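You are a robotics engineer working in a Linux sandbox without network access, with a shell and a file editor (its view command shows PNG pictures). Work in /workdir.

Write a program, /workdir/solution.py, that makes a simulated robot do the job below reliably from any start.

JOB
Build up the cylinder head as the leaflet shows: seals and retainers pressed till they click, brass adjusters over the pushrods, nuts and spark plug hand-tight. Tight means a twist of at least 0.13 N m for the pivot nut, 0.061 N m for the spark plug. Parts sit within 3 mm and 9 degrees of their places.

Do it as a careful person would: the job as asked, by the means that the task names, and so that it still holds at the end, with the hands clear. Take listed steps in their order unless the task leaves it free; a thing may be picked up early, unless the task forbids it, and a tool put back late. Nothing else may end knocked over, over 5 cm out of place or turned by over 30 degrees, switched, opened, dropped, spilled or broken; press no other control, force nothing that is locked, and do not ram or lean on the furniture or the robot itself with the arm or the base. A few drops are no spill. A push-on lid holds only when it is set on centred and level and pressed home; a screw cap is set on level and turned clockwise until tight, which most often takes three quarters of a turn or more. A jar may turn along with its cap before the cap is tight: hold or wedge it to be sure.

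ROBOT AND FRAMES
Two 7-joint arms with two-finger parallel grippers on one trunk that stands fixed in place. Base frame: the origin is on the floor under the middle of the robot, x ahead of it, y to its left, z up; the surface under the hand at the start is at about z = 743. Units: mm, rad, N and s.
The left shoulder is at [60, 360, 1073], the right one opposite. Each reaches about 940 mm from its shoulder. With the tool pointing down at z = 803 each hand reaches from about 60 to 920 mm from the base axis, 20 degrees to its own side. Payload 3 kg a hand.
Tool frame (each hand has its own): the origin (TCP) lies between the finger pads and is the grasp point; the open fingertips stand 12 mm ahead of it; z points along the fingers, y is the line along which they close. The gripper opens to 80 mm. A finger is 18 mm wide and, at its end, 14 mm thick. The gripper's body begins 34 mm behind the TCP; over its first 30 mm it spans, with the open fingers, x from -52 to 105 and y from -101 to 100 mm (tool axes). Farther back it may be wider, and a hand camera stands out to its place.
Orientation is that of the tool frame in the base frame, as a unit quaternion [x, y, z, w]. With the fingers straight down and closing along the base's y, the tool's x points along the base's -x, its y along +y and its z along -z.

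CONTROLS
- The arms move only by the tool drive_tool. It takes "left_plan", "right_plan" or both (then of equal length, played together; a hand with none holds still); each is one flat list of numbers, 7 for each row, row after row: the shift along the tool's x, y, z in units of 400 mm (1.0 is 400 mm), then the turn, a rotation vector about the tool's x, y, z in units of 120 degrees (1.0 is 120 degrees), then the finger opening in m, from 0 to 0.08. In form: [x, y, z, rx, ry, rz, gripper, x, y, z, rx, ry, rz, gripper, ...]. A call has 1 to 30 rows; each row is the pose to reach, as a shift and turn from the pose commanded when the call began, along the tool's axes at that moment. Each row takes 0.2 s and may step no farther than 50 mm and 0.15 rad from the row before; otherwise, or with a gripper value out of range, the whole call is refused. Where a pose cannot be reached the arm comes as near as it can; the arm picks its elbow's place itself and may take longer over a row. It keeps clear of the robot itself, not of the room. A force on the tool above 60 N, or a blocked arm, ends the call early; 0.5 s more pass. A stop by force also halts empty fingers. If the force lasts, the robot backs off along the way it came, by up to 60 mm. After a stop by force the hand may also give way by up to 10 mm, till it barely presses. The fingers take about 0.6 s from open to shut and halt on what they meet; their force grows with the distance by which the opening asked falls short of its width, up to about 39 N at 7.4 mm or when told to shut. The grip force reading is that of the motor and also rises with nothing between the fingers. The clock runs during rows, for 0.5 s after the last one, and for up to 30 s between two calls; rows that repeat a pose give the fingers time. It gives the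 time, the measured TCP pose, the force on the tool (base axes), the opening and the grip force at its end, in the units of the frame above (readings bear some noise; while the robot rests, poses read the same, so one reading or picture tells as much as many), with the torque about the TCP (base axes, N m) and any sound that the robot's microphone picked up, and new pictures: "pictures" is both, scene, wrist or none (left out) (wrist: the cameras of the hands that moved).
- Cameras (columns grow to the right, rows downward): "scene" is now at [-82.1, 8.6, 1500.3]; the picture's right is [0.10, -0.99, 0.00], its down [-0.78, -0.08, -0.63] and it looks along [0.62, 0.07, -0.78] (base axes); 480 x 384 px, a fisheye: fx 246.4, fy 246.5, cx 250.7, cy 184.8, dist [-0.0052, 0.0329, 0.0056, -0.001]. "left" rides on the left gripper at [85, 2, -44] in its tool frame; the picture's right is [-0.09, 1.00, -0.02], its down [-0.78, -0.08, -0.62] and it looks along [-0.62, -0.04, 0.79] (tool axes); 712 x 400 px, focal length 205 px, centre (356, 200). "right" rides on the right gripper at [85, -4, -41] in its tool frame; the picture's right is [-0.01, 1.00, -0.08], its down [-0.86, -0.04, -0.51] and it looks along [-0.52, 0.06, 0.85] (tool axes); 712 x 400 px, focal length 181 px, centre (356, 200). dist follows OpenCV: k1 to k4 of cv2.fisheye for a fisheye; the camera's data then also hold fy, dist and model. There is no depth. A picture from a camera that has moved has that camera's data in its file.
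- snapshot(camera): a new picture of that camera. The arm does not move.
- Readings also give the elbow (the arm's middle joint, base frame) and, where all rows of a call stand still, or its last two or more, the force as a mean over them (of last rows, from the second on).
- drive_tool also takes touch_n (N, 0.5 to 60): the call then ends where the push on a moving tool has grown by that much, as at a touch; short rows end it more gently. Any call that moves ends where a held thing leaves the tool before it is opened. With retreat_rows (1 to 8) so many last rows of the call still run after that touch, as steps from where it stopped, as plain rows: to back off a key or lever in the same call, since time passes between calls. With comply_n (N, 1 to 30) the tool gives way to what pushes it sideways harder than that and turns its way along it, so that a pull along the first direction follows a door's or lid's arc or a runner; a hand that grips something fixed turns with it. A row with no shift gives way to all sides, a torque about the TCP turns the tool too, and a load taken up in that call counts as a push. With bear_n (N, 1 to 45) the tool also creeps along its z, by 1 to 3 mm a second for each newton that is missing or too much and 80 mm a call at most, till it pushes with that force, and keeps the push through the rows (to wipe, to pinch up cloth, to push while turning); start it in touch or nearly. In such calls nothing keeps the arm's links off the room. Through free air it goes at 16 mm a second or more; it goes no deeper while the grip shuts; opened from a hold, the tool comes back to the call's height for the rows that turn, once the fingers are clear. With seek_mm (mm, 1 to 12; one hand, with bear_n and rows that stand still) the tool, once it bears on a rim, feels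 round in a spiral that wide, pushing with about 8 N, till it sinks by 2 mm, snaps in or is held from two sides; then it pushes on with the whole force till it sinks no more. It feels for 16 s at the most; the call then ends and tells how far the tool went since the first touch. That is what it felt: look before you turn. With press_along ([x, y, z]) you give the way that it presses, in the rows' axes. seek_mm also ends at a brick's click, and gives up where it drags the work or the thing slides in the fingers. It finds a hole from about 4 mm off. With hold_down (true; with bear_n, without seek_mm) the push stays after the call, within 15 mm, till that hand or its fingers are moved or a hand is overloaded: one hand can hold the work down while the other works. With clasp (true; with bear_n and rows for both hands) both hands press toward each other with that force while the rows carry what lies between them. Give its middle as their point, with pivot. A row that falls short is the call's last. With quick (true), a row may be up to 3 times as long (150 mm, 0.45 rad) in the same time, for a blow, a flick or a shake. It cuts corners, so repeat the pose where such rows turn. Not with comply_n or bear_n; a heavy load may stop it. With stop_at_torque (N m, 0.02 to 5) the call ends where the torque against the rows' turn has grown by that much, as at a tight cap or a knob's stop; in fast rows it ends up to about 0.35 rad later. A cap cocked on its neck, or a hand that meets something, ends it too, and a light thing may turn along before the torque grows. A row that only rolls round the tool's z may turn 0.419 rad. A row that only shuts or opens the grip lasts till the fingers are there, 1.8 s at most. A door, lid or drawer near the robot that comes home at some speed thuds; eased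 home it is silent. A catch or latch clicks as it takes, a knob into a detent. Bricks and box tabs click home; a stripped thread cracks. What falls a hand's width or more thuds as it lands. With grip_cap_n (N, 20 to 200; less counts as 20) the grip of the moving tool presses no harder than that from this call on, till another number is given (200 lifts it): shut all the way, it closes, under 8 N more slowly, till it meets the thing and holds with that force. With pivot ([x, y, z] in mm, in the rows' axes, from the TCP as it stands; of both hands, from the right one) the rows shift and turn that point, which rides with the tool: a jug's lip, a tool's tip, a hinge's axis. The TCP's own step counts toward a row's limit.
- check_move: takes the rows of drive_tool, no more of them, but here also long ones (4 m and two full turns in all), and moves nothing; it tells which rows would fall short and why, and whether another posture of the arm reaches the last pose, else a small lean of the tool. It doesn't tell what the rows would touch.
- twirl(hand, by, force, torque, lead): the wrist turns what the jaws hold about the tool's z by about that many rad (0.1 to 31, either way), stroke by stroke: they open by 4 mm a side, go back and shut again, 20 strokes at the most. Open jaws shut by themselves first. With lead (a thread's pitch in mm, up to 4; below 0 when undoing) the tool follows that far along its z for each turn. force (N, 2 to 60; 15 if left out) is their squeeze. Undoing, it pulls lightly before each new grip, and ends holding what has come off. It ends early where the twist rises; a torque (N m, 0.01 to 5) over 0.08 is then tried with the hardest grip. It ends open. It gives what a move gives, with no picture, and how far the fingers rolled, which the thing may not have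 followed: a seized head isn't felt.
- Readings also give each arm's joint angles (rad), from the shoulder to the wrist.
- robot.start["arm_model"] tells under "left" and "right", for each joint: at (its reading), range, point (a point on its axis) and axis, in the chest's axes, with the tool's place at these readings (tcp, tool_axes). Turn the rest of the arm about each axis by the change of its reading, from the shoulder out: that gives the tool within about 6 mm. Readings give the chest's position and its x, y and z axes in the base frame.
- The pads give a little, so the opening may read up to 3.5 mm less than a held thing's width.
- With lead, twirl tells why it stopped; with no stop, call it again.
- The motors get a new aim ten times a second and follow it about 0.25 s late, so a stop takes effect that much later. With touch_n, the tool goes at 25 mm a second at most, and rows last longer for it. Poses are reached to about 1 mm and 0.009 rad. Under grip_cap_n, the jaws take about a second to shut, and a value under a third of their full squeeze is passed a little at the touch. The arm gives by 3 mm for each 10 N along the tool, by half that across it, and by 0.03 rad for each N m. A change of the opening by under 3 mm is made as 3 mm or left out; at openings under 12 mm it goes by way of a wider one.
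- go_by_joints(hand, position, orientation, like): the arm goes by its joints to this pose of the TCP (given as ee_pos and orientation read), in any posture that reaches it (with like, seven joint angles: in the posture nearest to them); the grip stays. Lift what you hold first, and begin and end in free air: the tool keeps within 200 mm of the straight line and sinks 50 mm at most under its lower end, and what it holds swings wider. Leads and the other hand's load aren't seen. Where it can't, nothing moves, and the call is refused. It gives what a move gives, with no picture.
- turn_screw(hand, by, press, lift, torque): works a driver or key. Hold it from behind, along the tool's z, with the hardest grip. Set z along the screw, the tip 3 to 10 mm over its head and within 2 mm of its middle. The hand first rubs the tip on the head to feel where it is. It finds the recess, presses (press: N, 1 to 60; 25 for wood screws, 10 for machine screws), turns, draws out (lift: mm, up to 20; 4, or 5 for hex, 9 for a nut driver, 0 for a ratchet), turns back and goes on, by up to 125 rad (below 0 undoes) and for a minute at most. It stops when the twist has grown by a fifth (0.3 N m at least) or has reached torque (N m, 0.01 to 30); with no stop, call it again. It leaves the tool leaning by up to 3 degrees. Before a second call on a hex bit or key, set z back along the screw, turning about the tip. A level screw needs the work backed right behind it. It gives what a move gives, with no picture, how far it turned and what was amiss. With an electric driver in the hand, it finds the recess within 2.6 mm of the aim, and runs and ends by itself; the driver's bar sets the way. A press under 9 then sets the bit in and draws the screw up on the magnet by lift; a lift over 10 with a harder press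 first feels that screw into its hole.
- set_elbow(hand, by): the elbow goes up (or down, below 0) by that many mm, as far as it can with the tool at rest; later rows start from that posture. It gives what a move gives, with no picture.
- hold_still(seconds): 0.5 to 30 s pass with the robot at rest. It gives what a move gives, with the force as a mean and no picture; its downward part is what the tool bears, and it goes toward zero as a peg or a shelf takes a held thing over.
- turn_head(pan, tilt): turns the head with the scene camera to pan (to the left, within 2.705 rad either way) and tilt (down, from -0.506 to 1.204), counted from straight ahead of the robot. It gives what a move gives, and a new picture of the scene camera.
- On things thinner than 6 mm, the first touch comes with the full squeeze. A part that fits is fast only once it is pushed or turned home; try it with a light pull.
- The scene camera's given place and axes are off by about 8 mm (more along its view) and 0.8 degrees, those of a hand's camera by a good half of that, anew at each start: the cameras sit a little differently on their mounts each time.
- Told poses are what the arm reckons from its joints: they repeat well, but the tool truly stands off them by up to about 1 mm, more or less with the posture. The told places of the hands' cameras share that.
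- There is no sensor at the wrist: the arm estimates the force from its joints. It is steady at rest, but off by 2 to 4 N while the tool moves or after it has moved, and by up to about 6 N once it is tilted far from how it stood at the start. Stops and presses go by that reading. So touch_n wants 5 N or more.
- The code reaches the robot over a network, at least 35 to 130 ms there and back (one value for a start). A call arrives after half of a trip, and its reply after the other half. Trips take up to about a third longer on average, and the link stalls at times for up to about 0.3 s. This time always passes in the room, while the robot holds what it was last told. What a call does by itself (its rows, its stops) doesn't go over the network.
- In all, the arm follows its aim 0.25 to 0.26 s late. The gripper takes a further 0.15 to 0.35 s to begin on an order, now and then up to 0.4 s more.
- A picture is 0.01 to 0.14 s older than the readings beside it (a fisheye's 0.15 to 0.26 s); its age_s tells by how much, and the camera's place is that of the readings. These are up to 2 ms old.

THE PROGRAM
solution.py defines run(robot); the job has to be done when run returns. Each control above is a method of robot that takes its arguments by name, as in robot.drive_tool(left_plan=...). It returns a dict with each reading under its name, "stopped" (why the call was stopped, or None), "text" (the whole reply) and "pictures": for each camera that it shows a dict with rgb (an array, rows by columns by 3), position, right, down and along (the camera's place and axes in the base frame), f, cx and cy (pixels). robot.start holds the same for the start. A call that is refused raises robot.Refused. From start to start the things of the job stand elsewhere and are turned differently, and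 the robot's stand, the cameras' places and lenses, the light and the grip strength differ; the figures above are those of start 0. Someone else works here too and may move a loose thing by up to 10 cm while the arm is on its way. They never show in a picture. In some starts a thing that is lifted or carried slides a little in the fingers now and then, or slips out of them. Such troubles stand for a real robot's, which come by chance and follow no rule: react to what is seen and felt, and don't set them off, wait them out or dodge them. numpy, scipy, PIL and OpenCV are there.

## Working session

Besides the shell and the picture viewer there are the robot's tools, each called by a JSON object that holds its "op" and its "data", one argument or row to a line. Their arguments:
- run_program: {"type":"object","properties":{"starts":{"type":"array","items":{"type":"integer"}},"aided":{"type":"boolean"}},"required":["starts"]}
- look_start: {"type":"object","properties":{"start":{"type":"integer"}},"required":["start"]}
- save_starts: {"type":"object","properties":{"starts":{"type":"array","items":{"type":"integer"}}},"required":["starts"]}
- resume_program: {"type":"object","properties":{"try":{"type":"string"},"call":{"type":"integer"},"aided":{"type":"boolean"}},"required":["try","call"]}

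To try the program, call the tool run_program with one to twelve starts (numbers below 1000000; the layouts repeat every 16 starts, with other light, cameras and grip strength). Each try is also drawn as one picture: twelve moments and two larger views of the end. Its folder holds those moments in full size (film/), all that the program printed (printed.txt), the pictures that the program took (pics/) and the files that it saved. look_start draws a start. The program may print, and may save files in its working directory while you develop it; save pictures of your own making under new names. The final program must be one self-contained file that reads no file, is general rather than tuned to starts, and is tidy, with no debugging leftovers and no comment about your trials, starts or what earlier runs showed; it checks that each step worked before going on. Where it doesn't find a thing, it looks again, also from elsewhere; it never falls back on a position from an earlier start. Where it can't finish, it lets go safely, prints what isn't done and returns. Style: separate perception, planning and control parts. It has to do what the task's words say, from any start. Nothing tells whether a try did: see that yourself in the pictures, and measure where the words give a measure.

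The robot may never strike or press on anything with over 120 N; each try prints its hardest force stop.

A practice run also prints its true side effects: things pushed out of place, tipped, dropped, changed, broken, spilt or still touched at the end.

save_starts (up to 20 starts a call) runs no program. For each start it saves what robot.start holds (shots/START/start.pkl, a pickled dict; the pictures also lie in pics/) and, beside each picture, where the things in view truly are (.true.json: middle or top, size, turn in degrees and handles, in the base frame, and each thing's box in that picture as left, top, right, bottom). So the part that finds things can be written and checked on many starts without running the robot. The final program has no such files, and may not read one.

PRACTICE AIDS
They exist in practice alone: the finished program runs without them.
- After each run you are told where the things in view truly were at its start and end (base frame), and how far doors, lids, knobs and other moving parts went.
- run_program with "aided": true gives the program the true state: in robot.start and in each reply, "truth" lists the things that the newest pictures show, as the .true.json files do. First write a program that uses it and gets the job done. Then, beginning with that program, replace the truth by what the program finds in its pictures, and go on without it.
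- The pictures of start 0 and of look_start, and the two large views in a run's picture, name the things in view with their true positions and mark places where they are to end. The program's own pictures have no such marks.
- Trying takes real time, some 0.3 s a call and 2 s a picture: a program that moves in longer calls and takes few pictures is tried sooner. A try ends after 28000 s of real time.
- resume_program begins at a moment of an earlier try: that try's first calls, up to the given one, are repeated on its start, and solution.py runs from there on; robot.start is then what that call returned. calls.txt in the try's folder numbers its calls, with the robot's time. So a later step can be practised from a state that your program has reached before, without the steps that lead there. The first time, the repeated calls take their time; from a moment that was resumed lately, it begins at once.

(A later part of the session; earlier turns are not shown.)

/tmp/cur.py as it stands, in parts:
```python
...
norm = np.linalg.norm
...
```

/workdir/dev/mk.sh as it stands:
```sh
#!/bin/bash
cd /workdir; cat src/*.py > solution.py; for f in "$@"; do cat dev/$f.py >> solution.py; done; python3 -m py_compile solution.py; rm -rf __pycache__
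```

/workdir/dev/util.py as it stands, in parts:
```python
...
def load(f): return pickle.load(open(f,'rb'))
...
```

View /workdir/runs/046_start1017/film.png

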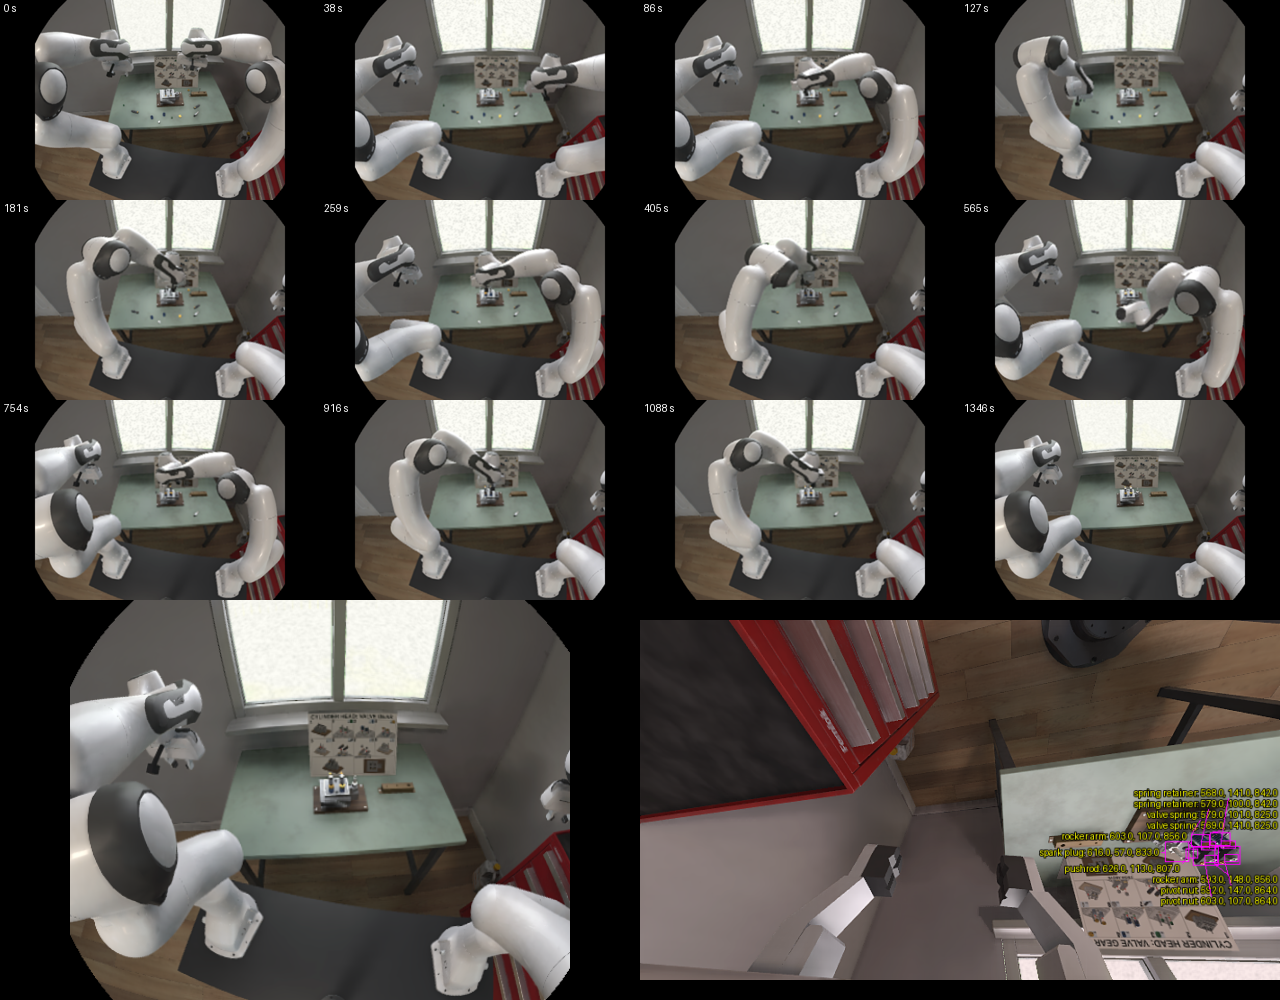

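```bash
cd /workdir && dev/mk.sh && cp solution.py keep/solution_047.py && cat src/j_job.py
```

```text
# ======================================================================================
# Control: the job
# ======================================================================================

MOST_STEPS, MOST_REPEATS = 30, 5


class Fitter:
    """Fits the parts one by one, and checks each step before the next."""

    def __init__(self, robot):
        self.crew = Crew(robot)
        self.todo = list(PLACES)
        self.clicks, self.efforts, self.tight = 0, 0, False  # clicks before, and progress since, the last setting in
        self.last_seen = None  # of a part that has gone missing
        self.taken_from = None  # the stance at which the held part was gripped, and the level it stood on

    @property
    def bench(self):
        return self.crew.bench

    @property
    def arm(self):
        return self.crew.arm

    def loose(self, kind):
        return [part for part in self.bench.loose if part.kind == kind]

    def missing(self):
        known = Counter(part.kind for part in self.bench.loose + self.bench.fitted)
        return list((Counter(kind for kind, _ in PLACES) - known).elements())

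    def is_fast(self, kind):
        fitting = FITTINGS[kind]
        return self.tight if fitting.thread else self.crew.clicks > self.clicks or not fitting.straddle

    def build(self):
        self.crew.survey([kind for kind, _ in PLACES])
        if self.missing():
            self.crew.search(self.missing())
        while self.todo:
            self.persist(*self.todo[0])
            self.todo.pop(0)

    def persist(self, kind, spot):
        """Go on with a part, with a recovery after each setback, till it is done."""
        setbacks = Counter()
        for _ in range(MOST_STEPS):
            try:
                self.recover()
                if self.advance(kind, spot):
                    return
            except Setback as setback:
                print(f"{kind}: {setback}")
                setbacks[str(setback)] += 1
                if setbacks[str(setback)] > MOST_REPEATS:
                    break
        raise Impasse(f"the {kind} could not be fitted")

    def recover(self):
        """Come to an empty hand and to knowing where the parts are."""
        self.empty_hand()
        if self.last_seen is not None:
            near, self.last_seen = self.last_seen, None
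            self.crew.search(self.missing(), near)

    def empty_hand(self):
        """Put a part that is still held back where it was, or else on a free spot."""
        arm = self.arm
        if arm.lost_its_load:
            self.last_seen, arm.held = arm.pose.p, None
        if arm.held:
            home, level = self.taken_from
            self.crew.travel(home.moved(Z * 42))
            lower = arm.dip if arm.held.carried(home.pose).is_standing_rod else arm.insert
            if lower(home.p[2], 12):
                return self.let_go(level)
            for stance in self.crew.planner().set_downs(arm.hand, arm.held, arm.opening, home.tilt):
                return self.put_down(stance)
            raise Setback("there is no room to put it down")

    def advance(self, kind, spot):
        """Take the next step with a part; gives True once it is seen in its place and is fast."""
        if len(self.bench.fitted) + len(self.todo) == len(PLACES):
            self.fit(kind, spot)
            return False
        self.inspect(spot)
        if self.is_fast(kind):
            return True
        if self.efforts == 2:
            part = self.bench.fitted.pop()
            self.bench.loose.append(turned_over(part) if kind in SQUAT else part)
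            raise Setback("it does not come fast; it may be upside down or cocked")
        (self.tighten if FITTINGS[kind].thread else self.press_home)(kind, spot)
        self.efforts += 1
        return False

    def fit(self, kind, spot):
        """Set a part of the kind in at the spot, or else find one or make one easier to take."""
        if kind == "pushrod" and any(map(self.rake, self.hemmed_in())):
            return
        parts = list(filter(self.bench.is_on_head, self.loose(kind))) or self.loose(kind)
        planners = {part: self.crew.planner(part) for part in parts}
        for part, planner in planners.items():
            if way := self.crew.first_followable(planner.direct_ways(part, spot)):
                self.pick(part, way[0])
                self.set_in(spot, way[1].yaw)
                return
        if not parts:
            self.crew.search(self.missing())
            if not self.loose(kind):
                raise Setback("it is nowhere to be seen")
        elif not (any(self.relay(p, planners[p].relay_ways(p, spot)) for p in parts) or any(map(self.free, parts))):
            self.bench.loose = [p for p in self.bench.loose if p not in parts or self.bench.is_on_head(p)]
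            raise Setback("it lies where the hands cannot get at it")

    def hemmed_in(self):
        """The loose parts that no grasp reaches; they have to be raked out while a pushrod is still at hand."""
        return [part for part in self.bench.loose if not any(self.crew.planner(part).grasps(part))]

    def relay(self, part, ways):
        """Pick a part up and set it down again in one of these ways; gives whether that was possible."""
        if way := self.crew.first_followable(ways):
            self.pick(part, way[0])
            self.put_down(way[1])
        return bool(way)

    def free(self, part):
        """Get at a part: by raking or dragging it out, by clearing a neighbour away, or by a very close grip."""
        gaps = {p: p.body.distance(part.shell).min() for p in self.bench.loose if not (p is part or p.is_standing_rod)}
        close = [(p, (ROOMY, TIGHT)) for p in gaps if gaps[p] < 35]
        farther = [(p, (ROOMY, TIGHT)) for p in gaps if 35 <= gaps[p] < 110]
        moves = [*close, (part, [SNUG]), (part, [0]), *farther]
        return (self.rake(part) or self.drag(part)
                or any(self.relay(p, self.crew.planner(p).relays(p, margins=m)) for p, m in moves))

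    def forget(self, part):
        self.bench.loose.remove(part)
        self.last_seen = part.middle

    def look_at(self, part, views):
        """Correct a loose part's pose; a setback if it is gone, or so much turned that the plan is void."""
        before, seen = part.body.pose, sighted(views, part, self.bench)
        if seen is None:
            self.forget(part)
            raise Setback(f"the {part.kind} is not where it was")
        part.body = seen.body
        if norm(turn_vector(seen.body.pose.R @ before.R.T)) > 1:
            part.doubts = max(part.doubts - 1, 0)
            raise Setback(f"the {part.kind} lies another way")

    def pick(self, part, grasp):
        arm, planned = self.crew.use(grasp.hand), replace(part)
        views = [self.crew.look(grasp.stance.moved(Z * LOOK_RISE), grasp.opening)]
        self.look_at(part, views)
        stance = following(grasp.stance, planned, part)
        if arm.feel(stance.moved(Z * (LOOK_RISE - 10)), stance, stride=5, picture=True) > 3.5:
            self.abandon(part, grasp, "the fingers met something")
        views.append(arm.view())
        if part.doubts and part.kind in SQUAT:
            try:
                self.look_at(part, views)
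            except Setback:
                self.crew.rise()
                raise
        _, part.body = refit(views, part.body, (1, 1, 0.8), (2, 1.5), self.bench.obstacles(but=part))
        if self.bench.is_on_head(part):
            arm.close_gently(grasp.width)
        elif part.kind == "pushrod" and part.lying:
            arm.feel(stance.moved(-3.5 * Z), stride=1)
        arm.shut()
        if abs(arm.opening - grasp.width) > 3.5:
            self.bench.phantoms += [part] if part.is_standing_rod and arm.opening < 1 else []
            self.abandon(part, grasp, "the grip missed")
        self.bench.loose.remove(part)
        arm.held, self.taken_from = squeezed(arm.view(), part), (arm.stance, part.shell[:, 2].min())

    def abandon(self, part, grasp, reason):
        """Back out of a grasp that has failed; the part will be looked for afresh."""
        self.crew.failures.append(grasp.stance)
        if not self.bench.is_on_head(part):
            self.forget(part)
        self.arm.release(grasp.opening)
        self.crew.rise()
        raise Setback(reason)

    def put_down(self, stance):
        self.crew.travel(stance.moved(Z * 20))
        self.arm.feel(stance.moved(-Z * 8), stride=3)
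        self.let_go(self.bench.level)

    def let_go(self, level):
        """Release a part by degrees, so that a round one comes to rest between the pads and does not roll off."""
        arm = self.arm
        self.bench.loose.append(come_to_rest(arm.held.carried(arm.pose), level))
        arm.release(arm.opening + 5, rows=12)
        arm.release(arm.opening + 6)
        self.crew.rise()

    def line_up(self, spot, yaw):
        """Bring the held part just over its stem or bore; gives the stance that will seat it."""
        arm, head, fitting = self.arm, self.bench.head, FITTINGS[self.arm.held.kind]
        over = Z * ((fitting.mouth - fitting.seated) * head.scale + HOVER)
        for _ in range(2):
            seat = seat_stance(arm.hand, arm.held, head, spot, yaw)
            self.crew.travel(seat.moved(over + 14 * Z))
            arm.feel(seat.moved(over), picture=True)
            view, before = arm.view(), arm.held
            arm.held = after_carrying(view, before)
            if arm.held is before:
                break
            print(f"the {before.kind} has slid in the fingers")
            yaws = [stance.yaw for stance in self.crew.planner().seatings(arm.hand, arm.held, spot)]
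            if not yaws:
                raise Setback("it sits awry in the fingers")
            yaw = min(yaws, key=lambda other: abs(other - seat.yaw))
        seat = seat_stance(arm.hand, arm.held, head_in_view(view, self.bench, arm.held.carried(view.tool)), spot, yaw)
        arm.feel(seat.moved(over - 2 * Z), stride=1)
        return seat

    def set_in(self, spot, yaw):
        arm, kind = self.arm, self.arm.held.kind
        fitting, head = FITTINGS[kind], self.bench.head
        seat, went_in = self.line_up(spot, yaw), False
        self.clicks, self.efforts, self.tight = self.crew.clicks, 0, False
        halfway = (fitting.mouth - fitting.seated) / 2 + 0.3
        with suppress(Setback):
            went_in = arm.dip(seat.p[2], halfway) if kind == "pushrod" else arm.insert(seat.p[2], min(halfway, 5.0))
        if not (went_in or self.crew.clicks > self.clicks or arm.lost_its_load):
            raise Setback("it did not go in")
        self.bench.fitted.append(seated_part(head, kind, spot, fitting.seated))
        arm.release(fitting.width * head.scale + RELEASE)

    def inspect(self, spot):
        """Make sure by eye that the part that was set in last sits as it should by now."""
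        bench, part, seen = self.bench, self.bench.fitted[-1], None
        fitting, fast = FITTINGS[part.kind], self.is_fast(part.kind)
        home = seated_part(bench.head, part.kind, spot, fitting.final)
        due = home if fast else seated_part(bench.head, part.kind, spot, fitting.seated)
        self.crew.rise()
        for hand, stance in self.crew.planner().inspection_stances(home.middle, self.arm.stance.yaw):
            self.crew.use(hand)
            seen = seen_on_head(self.crew.look(stance, 50), bench, home) or seen
            if seen and sits_well(seen, due, 2.5 if fast else 5.5):
                part.body = due.body
                return
        if seen and fitting.thread:
            self.tight = False
            return
        bench.fitted.pop()
        if seen:
            bench.loose.append(seen)
            raise Setback("it sits askew or too high")
        self.last_seen = home.middle
        raise Setback("it is not on the head")

    def press_home(self, kind, spot):
        """Press on the part's top with both fingertips, till it clicks."""
        part, fitting, scale = self.bench.fitted[-1], FITTINGS[kind], self.bench.head.scale
        top, wide = [*spot, fitting.seated + 2 * middle_of(kind)[2]], fitting.straddle * scale + 9
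        yaws = dict.fromkeys(HANDS, self.arm.stance.yaw)
        hand, stance = self.crew.planner(part).working_stance(self.bench.head.place(top), wide, yaws)
        arm = self.crew.use(hand)
        head = head_in_view(self.crew.look(stance.moved(Z * 30), wide), self.bench)
        if arm.feel(replace(stance, p=head.place(top) + Z * (FINGER_TIP + 3))) > 4:
            raise Setback("the fingers met something")
        arm.release(fitting.straddle * scale + 1.2)
        arm.press(51, 8)

    def tighten(self, kind, spot):
        """Screw a nut or the plug down from above, till it is tight."""
        head, fitting, thread = self.bench.head, FITTINGS[kind], FITTINGS[kind].thread
        opening, tips = fitting.width * head.scale + 12, head.place([*spot, thread.tips])
        yaws = {hand: easy_yaw(hand, tips) for hand in HANDS}
        hand, stance = self.crew.planner(self.bench.fitted[-1]).working_stance(tips, opening, yaws)
        arm = self.crew.use(hand)
        head = head_in_view(self.crew.look(stance.moved(Z * 30), opening), self.bench)
        left, lead = fitting.seated - fitting.final, thread.pitch * head.scale
        for _ in range(6):
            tips = head.place([*spot, thread.tips + np.clip(left, 0, 2 * thread.pitch)])
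            if arm.feel(replace(stance, p=tips + Z * FINGER_TIP)) > 4:
                raise Setback("the fingers met something")
            turned, self.tight = arm.twirl(4 * np.pi, 1.6 * thread.tight, lead)
            left -= thread.pitch * turned / (2 * np.pi)
            if self.tight:
                arm.twirl(1.5, 2.2 * thread.tight, lead)
                return

    def rake(self, part):
        """Nudge a part out into the open with a pushrod, and put that back; gives whether that was possible."""
        if part.is_standing_rod or self.bench.is_on_head(part):
            return False
        planner, rods = self.crew.planner(part), [rod for rod in self.bench.loose if rod.is_standing_rod]
        rods.sort(key=lambda rod: overhang(self.bench.rack, rod.middle) > 0)  # one from a hole is safest to put back
        options = ((grasp, stroke[0], rod) for rod in rods for grasp in self.crew.planner(rod).rod_grasps(rod)
                   if (stroke := planner.stroke(part, grasp.hand, grasp.held)))
        option = self.crew.first_followable(options)
        if option is None:
            return False
        grasp, start, rod = option
        self.pick(rod, grasp)
        self.coax_out(part, start)
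        self.empty_hand()
        return True

    def drag(self, part):
        """Draw a pushrod that lies flat out into the open under the fingertips; gives whether that was possible."""
        if part.kind != "pushrod" or abs(part.uprightness) > 0.2:
            return False
        planner, hands = self.crew.planner(part), sorted(HANDS, key=lambda hand: norm(part.middle - SHOULDER[hand]))
        option = self.crew.first_followable((Grasp(hand, stroke[0], 0, 0, None), stroke[1])
                                            for hand in hands if (stroke := planner.stroke(part, hand, None)))
        if option:
            self.crew.failures.append(option[0].stance)  # if the rod stays put, this is not repeated for ever
            self.coax_out(part, option[0].stance)
        return bool(option)

    def coax_out(self, part, beside):
        """Look at a part and nudge it on, stroke by stroke, till there is room to grip it."""
        arm, planner, direction = self.arm, self.crew.planner(part), np.zeros(3)
        for _ in range(20):
            self.look_at(part, [self.crew.look(planner.lookout(part, arm.hand, beside), 0)])
            stroke = not any(planner.grasps(part, [0], [ROOMY])) and planner.stroke(part, arm.hand, arm.held)
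            if not stroke or (direction @ (stroke[1].p - stroke[0].p) < 0 and any(planner.grasps(part))):
                break
            start, beside = stroke
            direction = unit(beside.p - start.p)
            self.crew.travel(start.moved(Z * 30))
            part.body = part.carried(Pose(max(arm.nudge(start, beside) - 3, 0) * direction)).body

    def withdraw(self):
        """Put down what is still held, and take the hands away from the work."""
        if self.bench:
            with suppress(Setback, Impasse):
                self.empty_hand()
        with suppress(Setback):
            self.crew.travel(rest_stance(self.arm.hand))


def run(robot):
    fitter = Fitter(robot)
    try:
        fitter.build()
    except Exception as trouble:
        print(f"Stopped: {trouble!r}")
    fitter.withdraw()
    if fitter.todo:
        print("Not done:", ", ".join(kind for kind, _ in fitter.todo))
    else:
        print("The cylinder head is built up.")
```

{"op": "run_program", "data": {
  "starts": [1020,1021,1022,1023,1024,1025,1026,1027,1028,1029]
}}

```text
start 1020: the program ran to its end; ended at 1043 s after 246 calls; force stops 0; side effects: none; picture: runs/047_start1020/film.png
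truly, at the start (base frame, mm): valve spring middle [567.0, 314.0, 747.0], turned 8.0 degrees; pushrod middle [778.0, -191.0, 784.0], turned 86.0 degrees; rocker arm middle [599.0, 3.0, 742.0], turned -74.0 degrees; valve spring middle [549.0, 115.0, 747.0], turned -170.0 degrees; pushrod middle [774.0, -243.0, 784.0], turned 86.0 degrees; rocker arm middle [626.0, -221.0, 742.0], turned -86.0 degrees; spring retainer middle [533.0, -258.0, 737.0], turned -56.0 degrees; pivot nut middle [600.0, 123.0, 739.0], turned 150.0 degrees; stem seal middle [594.0, 211.0, 738.0], turned -60.0 degrees; spring retainer middle [792.0, 403.0, 737.0], turned 117.0 degrees; pivot nut middle [764.0, -353.0, 739.0], turned -60.0 degrees; spark plug middle [518.0, -132.0, 743.0], turned -178.0 degrees
truly, at the end (base frame, mm): valve spring middle [728.0, 56.0, 833.0], turned 8.0 degrees; pushrod middle [780.0, 6.0, 814.0], turned 81.0 degrees; rocker arm middle [752.0, 8.0, 868.0], turned -94.0 degrees; valve spring middle [725.0, 10.0, 833.0], turned -170.0 degrees; pushrod middle [783.0, 51.0, 814.0], turned 96.0 degrees; rocker arm middle [756.0, 53.0, 868.0], turned -94.0 degrees; spring retainer middle [725.0, 9.0, 852.0], turned -56.0 degrees; pivot nut middle [753.0, 7.0, 877.0], turned -125.0 degrees; spring retainer middle [729.0, 56.0, 852.0], turned 117.0 degrees; pivot nut middle [756.0, 54.0, 877.0], turned -66.0 degrees; spark plug middle [748.0, -50.0, 843.0], turned 135.0 degrees
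rocker: the rocker slipped out of the fingers
the rocker has slid in the fingers
The cylinder head is built up.

start 1021: the program ran to its end; ended at 1340 s after 356 calls; force stops 0; side effects: none; picture: runs/047_start1021/film.png
truly, at the start (base frame, mm): valve spring middle [406.0, 20.0, 752.0], turned -131.0 degrees; pushrod middle [680.0, -87.0, 790.0], turned 104.0 degrees; rocker arm middle [684.0, 42.0, 766.0], turned 86.0 degrees; valve spring middle [418.0, 170.0, 752.0], turned 29.0 degrees; pushrod middle [692.0, -138.0, 790.0], turned 104.0 degrees; rocker arm middle [367.0, 249.0, 747.0], turned -18.0 degrees; spring retainer middle [475.0, 409.0, 742.0], turned -72.0 degrees; pivot nut middle [592.0, -130.0, 745.0], turned 79.0 degrees; stem seal middle [557.0, 421.0, 744.0], turned -20.0 degrees; spring retainer middle [377.0, 361.0, 742.0], turned -19.0 degrees; pivot nut middle [489.0, 41.0, 745.0], turned -116.0 degrees; spark plug middle [447.0, 327.0, 749.0], turned -107.0 degrees
truly, at the end (base frame, mm): valve spring middle [556.0, 132.0, 839.0], turned -131.0 degrees; pushrod middle [621.0, 100.0, 819.0], turned 109.0 degrees; rocker arm middle [596.0, 94.0, 874.0], turned -76.0 degrees; valve spring middle [568.0, 87.0, 839.0], turned 29.0 degrees; rocker arm middle [583.0, 139.0, 874.0], turned -76.0 degrees; spring retainer middle [557.0, 132.0, 858.0], turned -73.0 degrees; pivot nut middle [584.0, 139.0, 883.0], turned -156.0 degrees; spring retainer middle [568.0, 87.0, 858.0], turned -19.0 degrees; pivot nut middle [595.0, 94.0, 883.0], turned -47.0 degrees; spark plug middle [608.0, 38.0, 848.0], turned -17.0 degrees
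seal: the grip missed
rocker: the rocker slipped out of the fingers
rocker: the fingers met something
rocker: a move fell short (stopped in row 22 (right hand): the held thing left the tool; the commanded pose is now the measured one)
rocker: the rocker slipped out of the fingers
The cylinder head is built up.

start 1022: the program ran to its end; ended at 1152 s after 287 calls; force stops 0; side effects: none; picture: runs/047_start1022/film.png
truly, at the start (base frame, mm): valve spring middle [389.0, -141.0, 761.0], turned 105.0 degrees; pushrod middle [592.0, -333.0, 799.0], turned 78.0 degrees; rocker arm middle [522.0, 241.0, 757.0], turned 119.0 degrees; valve spring middle [470.0, 96.0, 761.0], turned -150.0 degrees; pushrod middle [576.0, -411.0, 799.0], turned 80.0 degrees; rocker arm middle [417.0, -265.0, 757.0], turned -90.0 degrees; stem seal middle [666.0, -323.0, 753.0], turned -69.0 degrees; spring retainer middle [573.0, 17.0, 752.0], turned 104.0 degrees; pivot nut middle [450.0, -459.0, 754.0], turned -50.0 degrees; stem seal middle [434.0, -108.0, 753.0], turned -27.0 degrees; spring retainer middle [582.0, 94.0, 752.0], turned 24.0 degrees; pivot nut middle [459.0, 209.0, 754.0], turned -73.0 degrees; spark plug middle [645.0, -454.0, 758.0], turned -146.0 degrees
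truly, at the end (base frame, mm): valve spring middle [560.0, -109.0, 848.0], turned 105.0 degrees; rocker arm middle [588.0, -113.0, 883.0], turned -100.0 degrees; valve spring middle [551.0, -154.0, 848.0], turned -150.0 degrees; pushrod middle [605.0, -164.0, 829.0], turned 80.0 degrees; rocker arm middle [578.0, -160.0, 883.0], turned -100.0 degrees; spring retainer middle [560.0, -109.0, 867.0], turned 154.0 degrees; pivot nut middle [579.0, -159.0, 892.0], turned 20.0 degrees; spring retainer middle [552.0, -155.0, 867.0], turned 25.0 degrees; pivot nut middle [587.0, -114.0, 892.0], turned -38.0 degrees; spark plug middle [569.0, -216.0, 857.0], turned -166.0 degrees
rocker: the rocker is not where it was
The cylinder head is built up.

start 1023: the program ran to its end; ended at 1057 s after 278 calls; force stops 0; side effects: none; picture: runs/047_start1023/film.png
truly, at the start (base frame, mm): valve spring middle [449.0, -63.0, 757.0], turned -173.0 degrees; pushrod middle [641.0, -304.0, 791.0], turned 88.0 degrees; rocker arm middle [453.0, -138.0, 753.0], turned 79.0 degrees; valve spring middle [522.0, 91.0, 757.0], turned -81.0 degrees; pushrod middle [639.0, -352.0, 791.0], turned 88.0 degrees; rocker arm middle [668.0, 57.0, 753.0], turned -156.0 degrees; stem seal middle [410.0, 195.0, 750.0], turned -35.0 degrees; spring retainer middle [471.0, 291.0, 749.0], turned 172.0 degrees; stem seal middle [496.0, -406.0, 750.0], turned 116.0 degrees; spring retainer middle [435.0, -189.0, 749.0], turned 86.0 degrees; pivot nut middle [556.0, 139.0, 751.0], turned -17.0 degrees; spark plug middle [449.0, -367.0, 754.0], turned -169.0 degrees; leaflet middle [808.0, -67.0, 875.0], turned -95.0 degrees
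truly, at the end (base frame, mm): valve spring middle [584.0, -59.0, 835.0], turned -172.0 degrees; pushrod middle [631.0, -103.0, 818.0], turned 86.0 degrees; rocker arm middle [608.0, -101.0, 867.0], turned -92.0 degrees; valve spring middle [582.0, -100.0, 835.0], turned -80.0 degrees; pushrod middle [633.0, -60.0, 818.0], turned 85.0 degrees; rocker arm middle [608.0, -60.0, 867.0], turned -92.0 degrees; spring retainer middle [583.0, -101.0, 852.0], turned 171.0 degrees; pivot nut middle [609.0, -60.0, 875.0], turned -28.0 degrees; spring retainer middle [584.0, -59.0, 852.0], turned 86.0 degrees; pivot nut middle [607.0, -101.0, 875.0], turned 154.0 degrees; spark plug middle [605.0, -153.0, 844.0], turned 126.0 degrees
seal: the seal is not where it was
The cylinder head is built up.

start 1024: the program ran to its end; ended at 1186 s after 295 calls; force stops 0; side effects: none; picture: runs/047_start1024/film.png
truly, at the start (base frame, mm): valve spring middle [592.0, 136.0, 757.0], turned -175.0 degrees; pushrod middle [610.0, -399.0, 792.0], turned 81.0 degrees; rocker arm middle [459.0, -198.0, 752.0], turned -168.0 degrees; valve spring middle [583.0, 79.0, 757.0], turned 162.0 degrees; pushrod middle [602.0, -448.0, 792.0], turned 81.0 degrees; rocker arm middle [489.0, -491.0, 752.0], turned 91.0 degrees; stem seal middle [685.0, -46.0, 749.0], turned -167.0 degrees; spring retainer middle [410.0, -453.0, 748.0], turned 67.0 degrees; pivot nut middle [487.0, -112.0, 750.0], turned -60.0 degrees; stem seal middle [438.0, -243.0, 749.0], turned 70.0 degrees; spring retainer middle [642.0, 17.0, 748.0], turned -92.0 degrees; pivot nut middle [684.0, -13.0, 750.0], turned -133.0 degrees; spark plug middle [393.0, -371.0, 754.0], turned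 16.0 degrees; leaflet middle [824.0, -259.0, 868.0], turned -91.0 degrees
truly, at the end (base frame, mm): valve spring middle [577.0, -192.0, 838.0], turned -145.0 degrees; pushrod middle [635.0, -156.0, 820.0], turned 82.0 degrees; rocker arm middle [604.0, -195.0, 871.0], turned -99.0 degrees; valve spring middle [585.0, -148.0, 838.0], turned 131.0 degrees; pushrod middle [628.0, -200.0, 820.0], turned 86.0 degrees; rocker arm middle [611.0, -152.0, 871.0], turned -99.0 degrees; stem seal middle [585.0, -148.0, 834.0], turned -141.0 degrees; spring retainer middle [577.0, -191.0, 856.0], turned 66.0 degrees; pivot nut middle [603.0, -196.0, 879.0], turned -118.0 degrees; stem seal middle [577.0, -191.0, 834.0], turned 49.0 degrees; spring retainer middle [585.0, -148.0, 856.0], turned -89.0 degrees; pivot nut middle [610.0, -152.0, 879.0], turned 123.0 degrees; spark plug middle [594.0, -248.0, 847.0], turned -161.0 degrees
the retainer has slid in the fingers
pushrod: the pushrod slipped out of the fingers
The cylinder head is built up.

start 1025: the program ran to its end; ended at 1119 s after 288 calls; force stops 0; side effects: none; picture: runs/047_start1025/film.png
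truly, at the start (base frame, mm): valve spring middle [364.0, 186.0, 749.0], turned -50.0 degrees; pushrod middle [546.0, -192.0, 786.0], turned 92.0 degrees; rocker arm middle [320.0, -147.0, 745.0], turned -171.0 degrees; valve spring middle [600.0, -12.0, 749.0], turned 30.0 degrees; pushrod middle [549.0, -244.0, 786.0], turned 92.0 degrees; rocker arm middle [283.0, 262.0, 745.0], turned -103.0 degrees; stem seal middle [471.0, -244.0, 741.0], turned 67.0 degrees; pivot nut middle [469.0, -137.0, 742.0], turned -84.0 degrees; stem seal middle [500.0, 224.0, 741.0], turned 12.0 degrees; spring retainer middle [610.0, 69.0, 740.0], turned 47.0 degrees; pivot nut middle [707.0, 264.0, 742.0], turned 54.0 degrees; spark plug middle [623.0, -350.0, 746.0], turned -177.0 degrees; leaflet middle [740.0, -11.0, 859.0], turned -87.0 degrees
truly, at the end (base frame, mm): valve spring middle [469.0, 47.0, 834.0], turned -49.0 degrees; pushrod middle [525.0, 4.0, 815.0], turned 96.0 degrees; rocker arm middle [497.0, 3.0, 868.0], turned -87.0 degrees; valve spring middle [471.0, 2.0, 834.0], turned -160.0 degrees; rocker arm middle [495.0, 48.0, 868.0], turned -87.0 degrees; spring retainer middle [469.0, 47.0, 853.0], turned -80.0 degrees; pivot nut middle [498.0, 3.0, 877.0], turned -6.0 degrees; spring retainer middle [471.0, 2.0, 853.0], turned 57.0 degrees; pivot nut middle [496.0, 48.0, 877.0], turned 104.0 degrees; spark plug middle [500.0, -53.0, 843.0], turned -145.0 degrees
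The cylinder head is built up.

start 1026: the program ran to its end; ended at 1198 s after 339 calls; force stops 0; side effects: none; picture: runs/047_start1026/film.png
truly, at the start (base frame, mm): valve spring middle [459.0, -18.0, 758.0], turned -85.0 degrees; pushrod middle [681.0, -164.0, 794.0], turned 105.0 degrees; rocker arm middle [463.0, 328.0, 753.0], turned -36.0 degrees; valve spring middle [355.0, 72.0, 758.0], turned 63.0 degrees; pushrod middle [694.0, -213.0, 794.0], turned 105.0 degrees; rocker arm middle [493.0, 194.0, 753.0], turned -157.0 degrees; stem seal middle [578.0, -111.0, 750.0], turned 156.0 degrees; spring retainer middle [535.0, 142.0, 748.0], turned 42.0 degrees; pivot nut middle [417.0, 125.0, 751.0], turned 31.0 degrees; stem seal middle [578.0, 161.0, 750.0], turned -121.0 degrees; spring retainer middle [589.0, 276.0, 748.0], turned 35.0 degrees; pivot nut middle [497.0, -76.0, 751.0], turned -15.0 degrees; spark plug middle [771.0, -237.0, 755.0], turned -95.0 degrees; leaflet middle [775.0, 93.0, 869.0], turned -75.0 degrees
truly, at the end (base frame, mm): valve spring middle [565.0, 10.0, 841.0], turned 163.0 degrees; rocker arm middle [590.0, 17.0, 875.0], turned -75.0 degrees; valve spring middle [553.0, 53.0, 841.0], turned 62.0 degrees; pushrod middle [617.0, 24.0, 822.0], turned 99.0 degrees; rocker arm middle [579.0, 59.0, 875.0], turned -75.0 degrees; spring retainer middle [566.0, 10.0, 860.0], turned 162.0 degrees; pivot nut middle [591.0, 17.0, 884.0], turned -55.0 degrees; spring retainer middle [554.0, 53.0, 860.0], turned 31.0 degrees; pivot nut middle [580.0, 60.0, 884.0], turned -111.0 degrees; spark plug middle [605.0, -36.0, 850.0], turned -158.0 degrees
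spring: the spring slipped out of the fingers
rocker: the rocker slipped out of the fingers
The cylinder head is built up.

start 1027: the program ran to its end; ended at 1087 s after 280 calls; force stops 0; side effects: none; picture: runs/047_start1027/film.png
truly, at the start (base frame, mm): valve spring middle [431.0, 25.0, 751.0], turned 43.0 degrees; pushrod middle [661.0, -319.0, 785.0], turned 86.0 degrees; rocker arm middle [449.0, -228.0, 747.0], turned -71.0 degrees; valve spring middle [602.0, 173.0, 751.0], turned -129.0 degrees; pushrod middle [658.0, -367.0, 785.0], turned 86.0 degrees; rocker arm middle [571.0, -439.0, 747.0], turned 58.0 degrees; stem seal middle [540.0, -293.0, 744.0], turned -17.0 degrees; spring retainer middle [465.0, 123.0, 742.0], turned 35.0 degrees; pivot nut middle [712.0, 8.0, 745.0], turned -126.0 degrees; stem seal middle [530.0, -38.0, 744.0], turned 169.0 degrees; spring retainer middle [573.0, -285.0, 742.0], turned -44.0 degrees; pivot nut middle [650.0, 146.0, 745.0], turned -71.0 degrees; spark plug middle [516.0, -405.0, 748.0], turned 1.0 degrees
truly, at the end (base frame, mm): valve spring middle [610.0, -115.0, 830.0], turned 43.0 degrees; pushrod middle [660.0, -118.0, 812.0], turned 87.0 degrees; rocker arm middle [637.0, -74.0, 862.0], turned -94.0 degrees; valve spring middle [612.0, -72.0, 830.0], turned -129.0 degrees; pushrod middle [662.0, -75.0, 812.0], turned 81.0 degrees; rocker arm middle [636.0, -116.0, 862.0], turned -94.0 degrees; spring retainer middle [610.0, -114.0, 847.0], turned 35.0 degrees; pivot nut middle [635.0, -116.0, 870.0], turned 63.0 degrees; spring retainer middle [613.0, -72.0, 847.0], turned -54.0 degrees; pivot nut middle [638.0, -74.0, 870.0], turned 72.0 degrees; spark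 plug middle [631.0, -168.0, 838.0], turned -83.0 degrees
The cylinder head is built up.

start 1028: the program ran to its end; ended at 1116 s after 260 calls; force stops 0; side effects: none; picture: runs/047_start1028/film.png
truly, at the start (base frame, mm): valve spring middle [726.0, -303.0, 754.0], turned 171.0 degrees; pushrod middle [709.0, -360.0, 788.0], turned 96.0 degrees; rocker arm middle [493.0, -186.0, 750.0], turned -139.0 degrees; valve spring middle [507.0, -106.0, 754.0], turned 97.0 degrees; pushrod middle [698.0, -429.0, 788.0], turned 83.0 degrees; rocker arm middle [500.0, -459.0, 750.0], turned -145.0 degrees; spring retainer middle [623.0, 58.0, 745.0], turned -110.0 degrees; pivot nut middle [552.0, -84.0, 748.0], turned 31.0 degrees; stem seal middle [459.0, -344.0, 747.0], turned -128.0 degrees; spring retainer middle [593.0, -564.0, 745.0], turned -14.0 degrees; pivot nut middle [558.0, 10.0, 748.0], turned -115.0 degrees; spark plug middle [470.0, -270.0, 751.0], turned -9.0 degrees
truly, at the end (base frame, mm): valve spring middle [669.0, -132.0, 831.0], turned 110.0 degrees; pushrod middle [713.0, -179.0, 814.0], turned 100.0 degrees; rocker arm middle [693.0, -136.0, 862.0], turned -97.0 degrees; valve spring middle [664.0, -174.0, 831.0], turned 97.0 degrees; pushrod middle [717.0, -139.0, 814.0], turned 87.0 degrees; rocker arm middle [688.0, -177.0, 862.0], turned -97.0 degrees; stem seal middle [670.0, -133.0, 828.0], turned 152.0 degrees; spring retainer middle [665.0, -174.0, 848.0], turned -110.0 degrees; pivot nut middle [694.0, -136.0, 870.0], turned 35.0 degrees; spring retainer middle [670.0, -133.0, 848.0], turned -14.0 degrees; pivot nut middle [689.0, -177.0, 870.0], turned -87.0 degrees; spark plug middle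 [682.0, -227.0, 840.0], turned -118.0 degrees
The cylinder head is built up.

start 1029: the program ran to its end; ended at 1172 s after 294 calls; force stops 0; side effects: none; picture: runs/047_start1029/film.png
truly, at the start (base frame, mm): valve spring middle [543.0, -18.0, 750.0], turned 2.0 degrees; pushrod middle [706.0, -358.0, 784.0], turned 83.0 degrees; rocker arm middle [621.0, -346.0, 746.0], turned 66.0 degrees; valve spring middle [669.0, 123.0, 750.0], turned -71.0 degrees; pushrod middle [700.0, -405.0, 784.0], turned 83.0 degrees; rocker arm middle [502.0, -159.0, 746.0], turned 2.0 degrees; stem seal middle [547.0, -143.0, 742.0], turned 122.0 degrees; spring retainer middle [606.0, -284.0, 741.0], turned -19.0 degrees; pivot nut middle [647.0, -422.0, 743.0], turned 94.0 degrees; stem seal middle [577.0, 27.0, 742.0], turned 177.0 degrees; pivot nut middle [557.0, -272.0, 743.0], turned 111.0 degrees; spark plug middle [670.0, -247.0, 765.0], turned -44.0 degrees
truly, at the end (base frame, mm): valve spring middle [666.0, -150.0, 829.0], turned 2.0 degrees; pushrod middle [720.0, -114.0, 811.0], turned 87.0 degrees; rocker arm middle [695.0, -110.0, 861.0], turned -96.0 degrees; valve spring middle [671.0, -108.0, 829.0], turned -73.0 degrees; pushrod middle [715.0, -157.0, 811.0], turned 95.0 degrees; rocker arm middle [689.0, -153.0, 861.0], turned -96.0 degrees; spring retainer middle [671.0, -108.0, 847.0], turned -20.0 degrees; pivot nut middle [696.0, -111.0, 869.0], turned 179.0 degrees; spring retainer middle [666.0, -150.0, 847.0], turned 41.0 degrees; pivot nut middle [690.0, -153.0, 869.0], turned -179.0 degrees; spark plug middle [684.0, -205.0, 838.0], turned -163.0 degrees
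retainer: the retainer is not where it was
The cylinder head is built up.
```

```bash
cd /workdir && cmp solution.py keep/solution_047.py && echo same && for s in 1020 1021 1022 1023 1024 1025 1026 1027 1028 1029; do d=runs/047_start$s; echo "== $s: $(ls $d | tr '\n' ' ') pics $(ls $d/pics/*.png | wc -l)"; cat $d/printed.txt | cut -c1-200 | tail -8; grep -o -i -E "click|crack|thud" $d/calls.txt | sort | uniq -c | tr '\n' ' '; echo; done; ls runs/047_start1021/film; tail -12 runs/047_start1021/calls.txt | cut -c1-300
```

```text
same
== 1020: calls.txt film film.png pics printed.txt solution.py  pics 99
rocker: the rocker slipped out of the fingers
the rocker has slid in the fingers
The cylinder head is built up.

== 1021: calls.txt film film.png pics printed.txt solution.py  pics 160
seal: the grip missed
rocker: the rocker slipped out of the fingers
rocker: the fingers met something
rocker: a move fell short (stopped in row 22 (right hand): the held thing left the tool; the commanded pose is now the measured one)
rocker: the rocker slipped out of the fingers
The cylinder head is built up.

== 1022: calls.txt film film.png pics printed.txt solution.py  pics 113
rocker: the rocker is not where it was
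The cylinder head is built up.

== 1023: calls.txt film film.png pics printed.txt solution.py  pics 113
seal: the seal is not where it was
The cylinder head is built up.

== 1024: calls.txt film film.png pics printed.txt solution.py  pics 114
the retainer has slid in the fingers
pushrod: the pushrod slipped out of the fingers
The cylinder head is built up.

== 1025: calls.txt film film.png pics printed.txt solution.py  pics 112
The cylinder head is built up.

== 1026: calls.txt film film.png pics printed.txt solution.py  pics 131
spring: the spring slipped out of the fingers
rocker: the rocker slipped out of the fingers
The cylinder head is built up.

== 1027: calls.txt film film.png pics printed.txt solution.py  pics 104
The cylinder head is built up.

== 1028: calls.txt film film.png pics printed.txt solution.py  pics 95
The cylinder head is built up.

== 1029: calls.txt film film.png pics printed.txt solution.py  pics 112
retainer: the retainer is not where it was
The cylinder head is built up.

00_0s.png
01_38s.png
02_82s.png
03_135s.png
04_189s.png
05_278s.png
06_389s.png
07_539s.png
08_768s.png
09_920s.png
10_1129s.png
11_1340s.png
345 1131.3 s drive_tool
346 1184.3 s twirl
347 1185.2 s drive_tool
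348 1238.2 s twirl
349 1239.0 s drive_tool
350 1292.0 s twirl
351 1292.7 s drive_tool
352 1320.0 s twirl
353 1332.7 s twirl
354 1334.1 s drive_tool
355 1335.5 s drive_tool
356 1339.5 s drive_tool
```

View /workdir/runs/047_start1021/film.png

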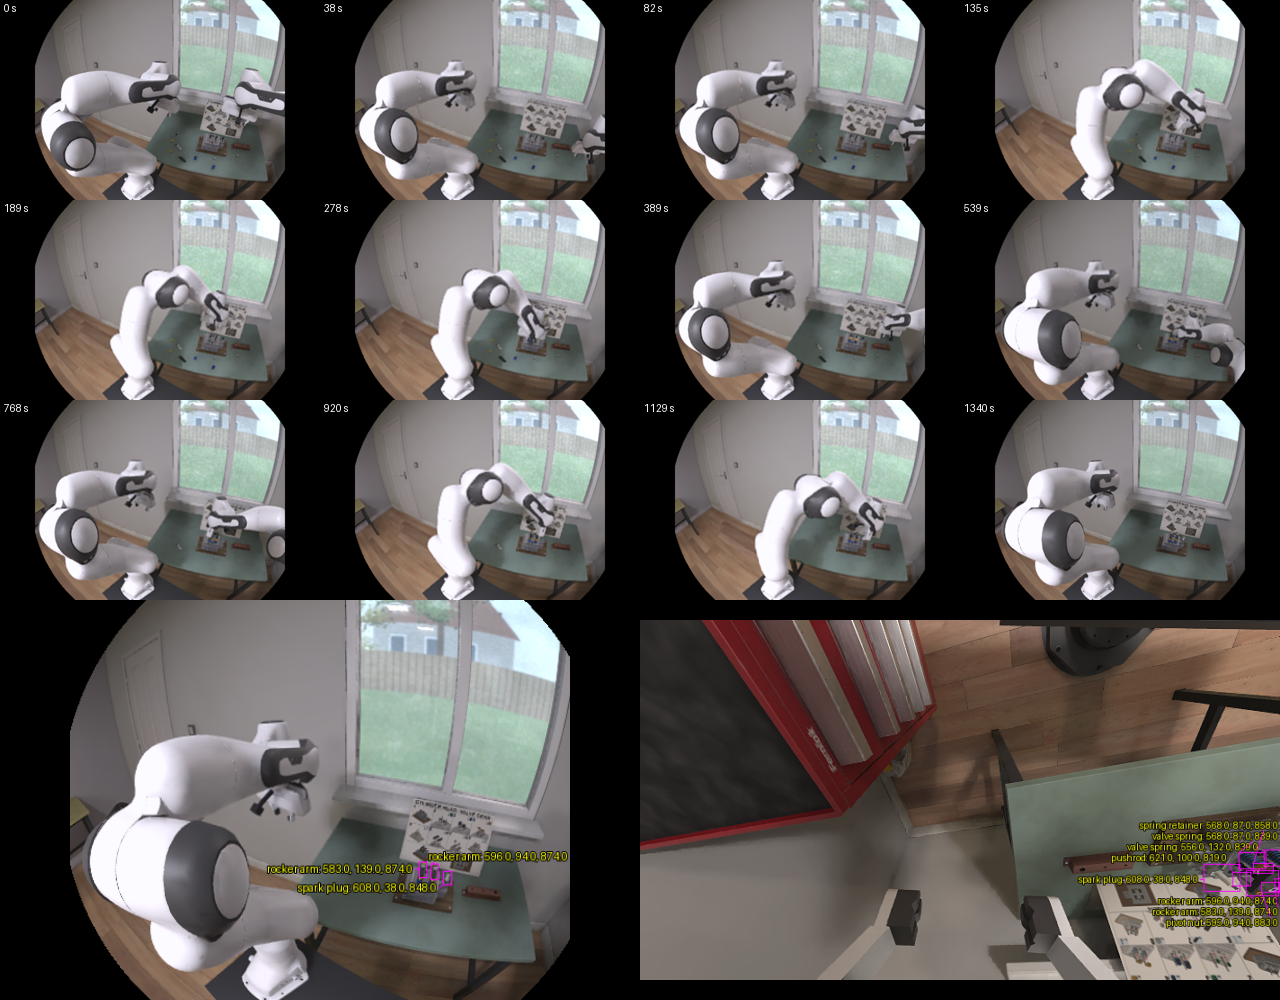

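```bash
cd /workdir && ls runs/047_start1021/pics | tail -8 && cat runs/047_start1021/pics/$(ls runs/047_start1021/pics | grep json | tail -1) | cut -c1-600
cat > dev/t60.py <<'E'
import glob, json, numpy as np, cv2
mid={1020:(754,30,860),1021:(590,116,866),1022:(583,-136,875),1023:(608,-80,860),1024:(607,-173,863),1025:(496,25,860),1026:(585,38,867),1027:(636,-95,854),1028:(690,-156,854),1029:(692,-131,853)}
def crops(s, n):
    out=[]
    for f in sorted(glob.glob(f'runs/047_start{s}/pics/*.png'))[::-1][:22]:
        if 'scene' in f: continue
        try: c=json.load(open(f[:-4]+'.json'))
        except Exception: continue
        d=np.array(mid[s])-np.array(c['position']); z=d@np.array(c['along'])
        if z<40 or np.linalg.norm(d)>230: continue
        u=c['cx']+c['f']*(d@np.array(c['right']))/z; v=c['cy']+c['f']*(d@np.array(c['down']))/z
        if not(40<u<672 and 30<v<370): continue
        r=c['f']*62/z; k=160/r
        im=cv2.warpAffine(cv2.imread(f),np.array([[k,0,160-k*u],[0,k,160-k*v]]),(320,320),flags=cv2.INTER_CUBIC)
        cv2.putText(im,f"{s} {f.split('/')[-1][:-4]}",(4,14),0,0.45,(0,255,255),1)
        out.append(im)
    idx=np.linspace(0,len(out)-1,n).round().astype(int)
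    return [out[i] for i in idx]
cv2.imwrite('v/t60a.png',np.vstack([np.hstack(crops(s,4)) for s in (1021,1022,1025,1026)]))
S=list(mid)
cv2.imwrite('v/t60b.png',np.vstack([np.hstack([crops(s,2)[0] for s in S[i:i+5]]) for i in (0,5)]))
E
python3 dev/t60.py
```

```text
394_left.json
394_left.png
396_left.json
396_left.png
397_left.json
397_left.png
411_left.json
411_left.png
{"position": [620.8, 127.4, 963.3], "right": [0.9956, -0.0921, -0.0184], "down": [-0.0608, -0.7817, 0.6207], "along": [-0.0715, -0.6167, -0.7839], "f": 209.5, "cx": 356.0, "cy": 200.0, "age_s": 0.033}
```

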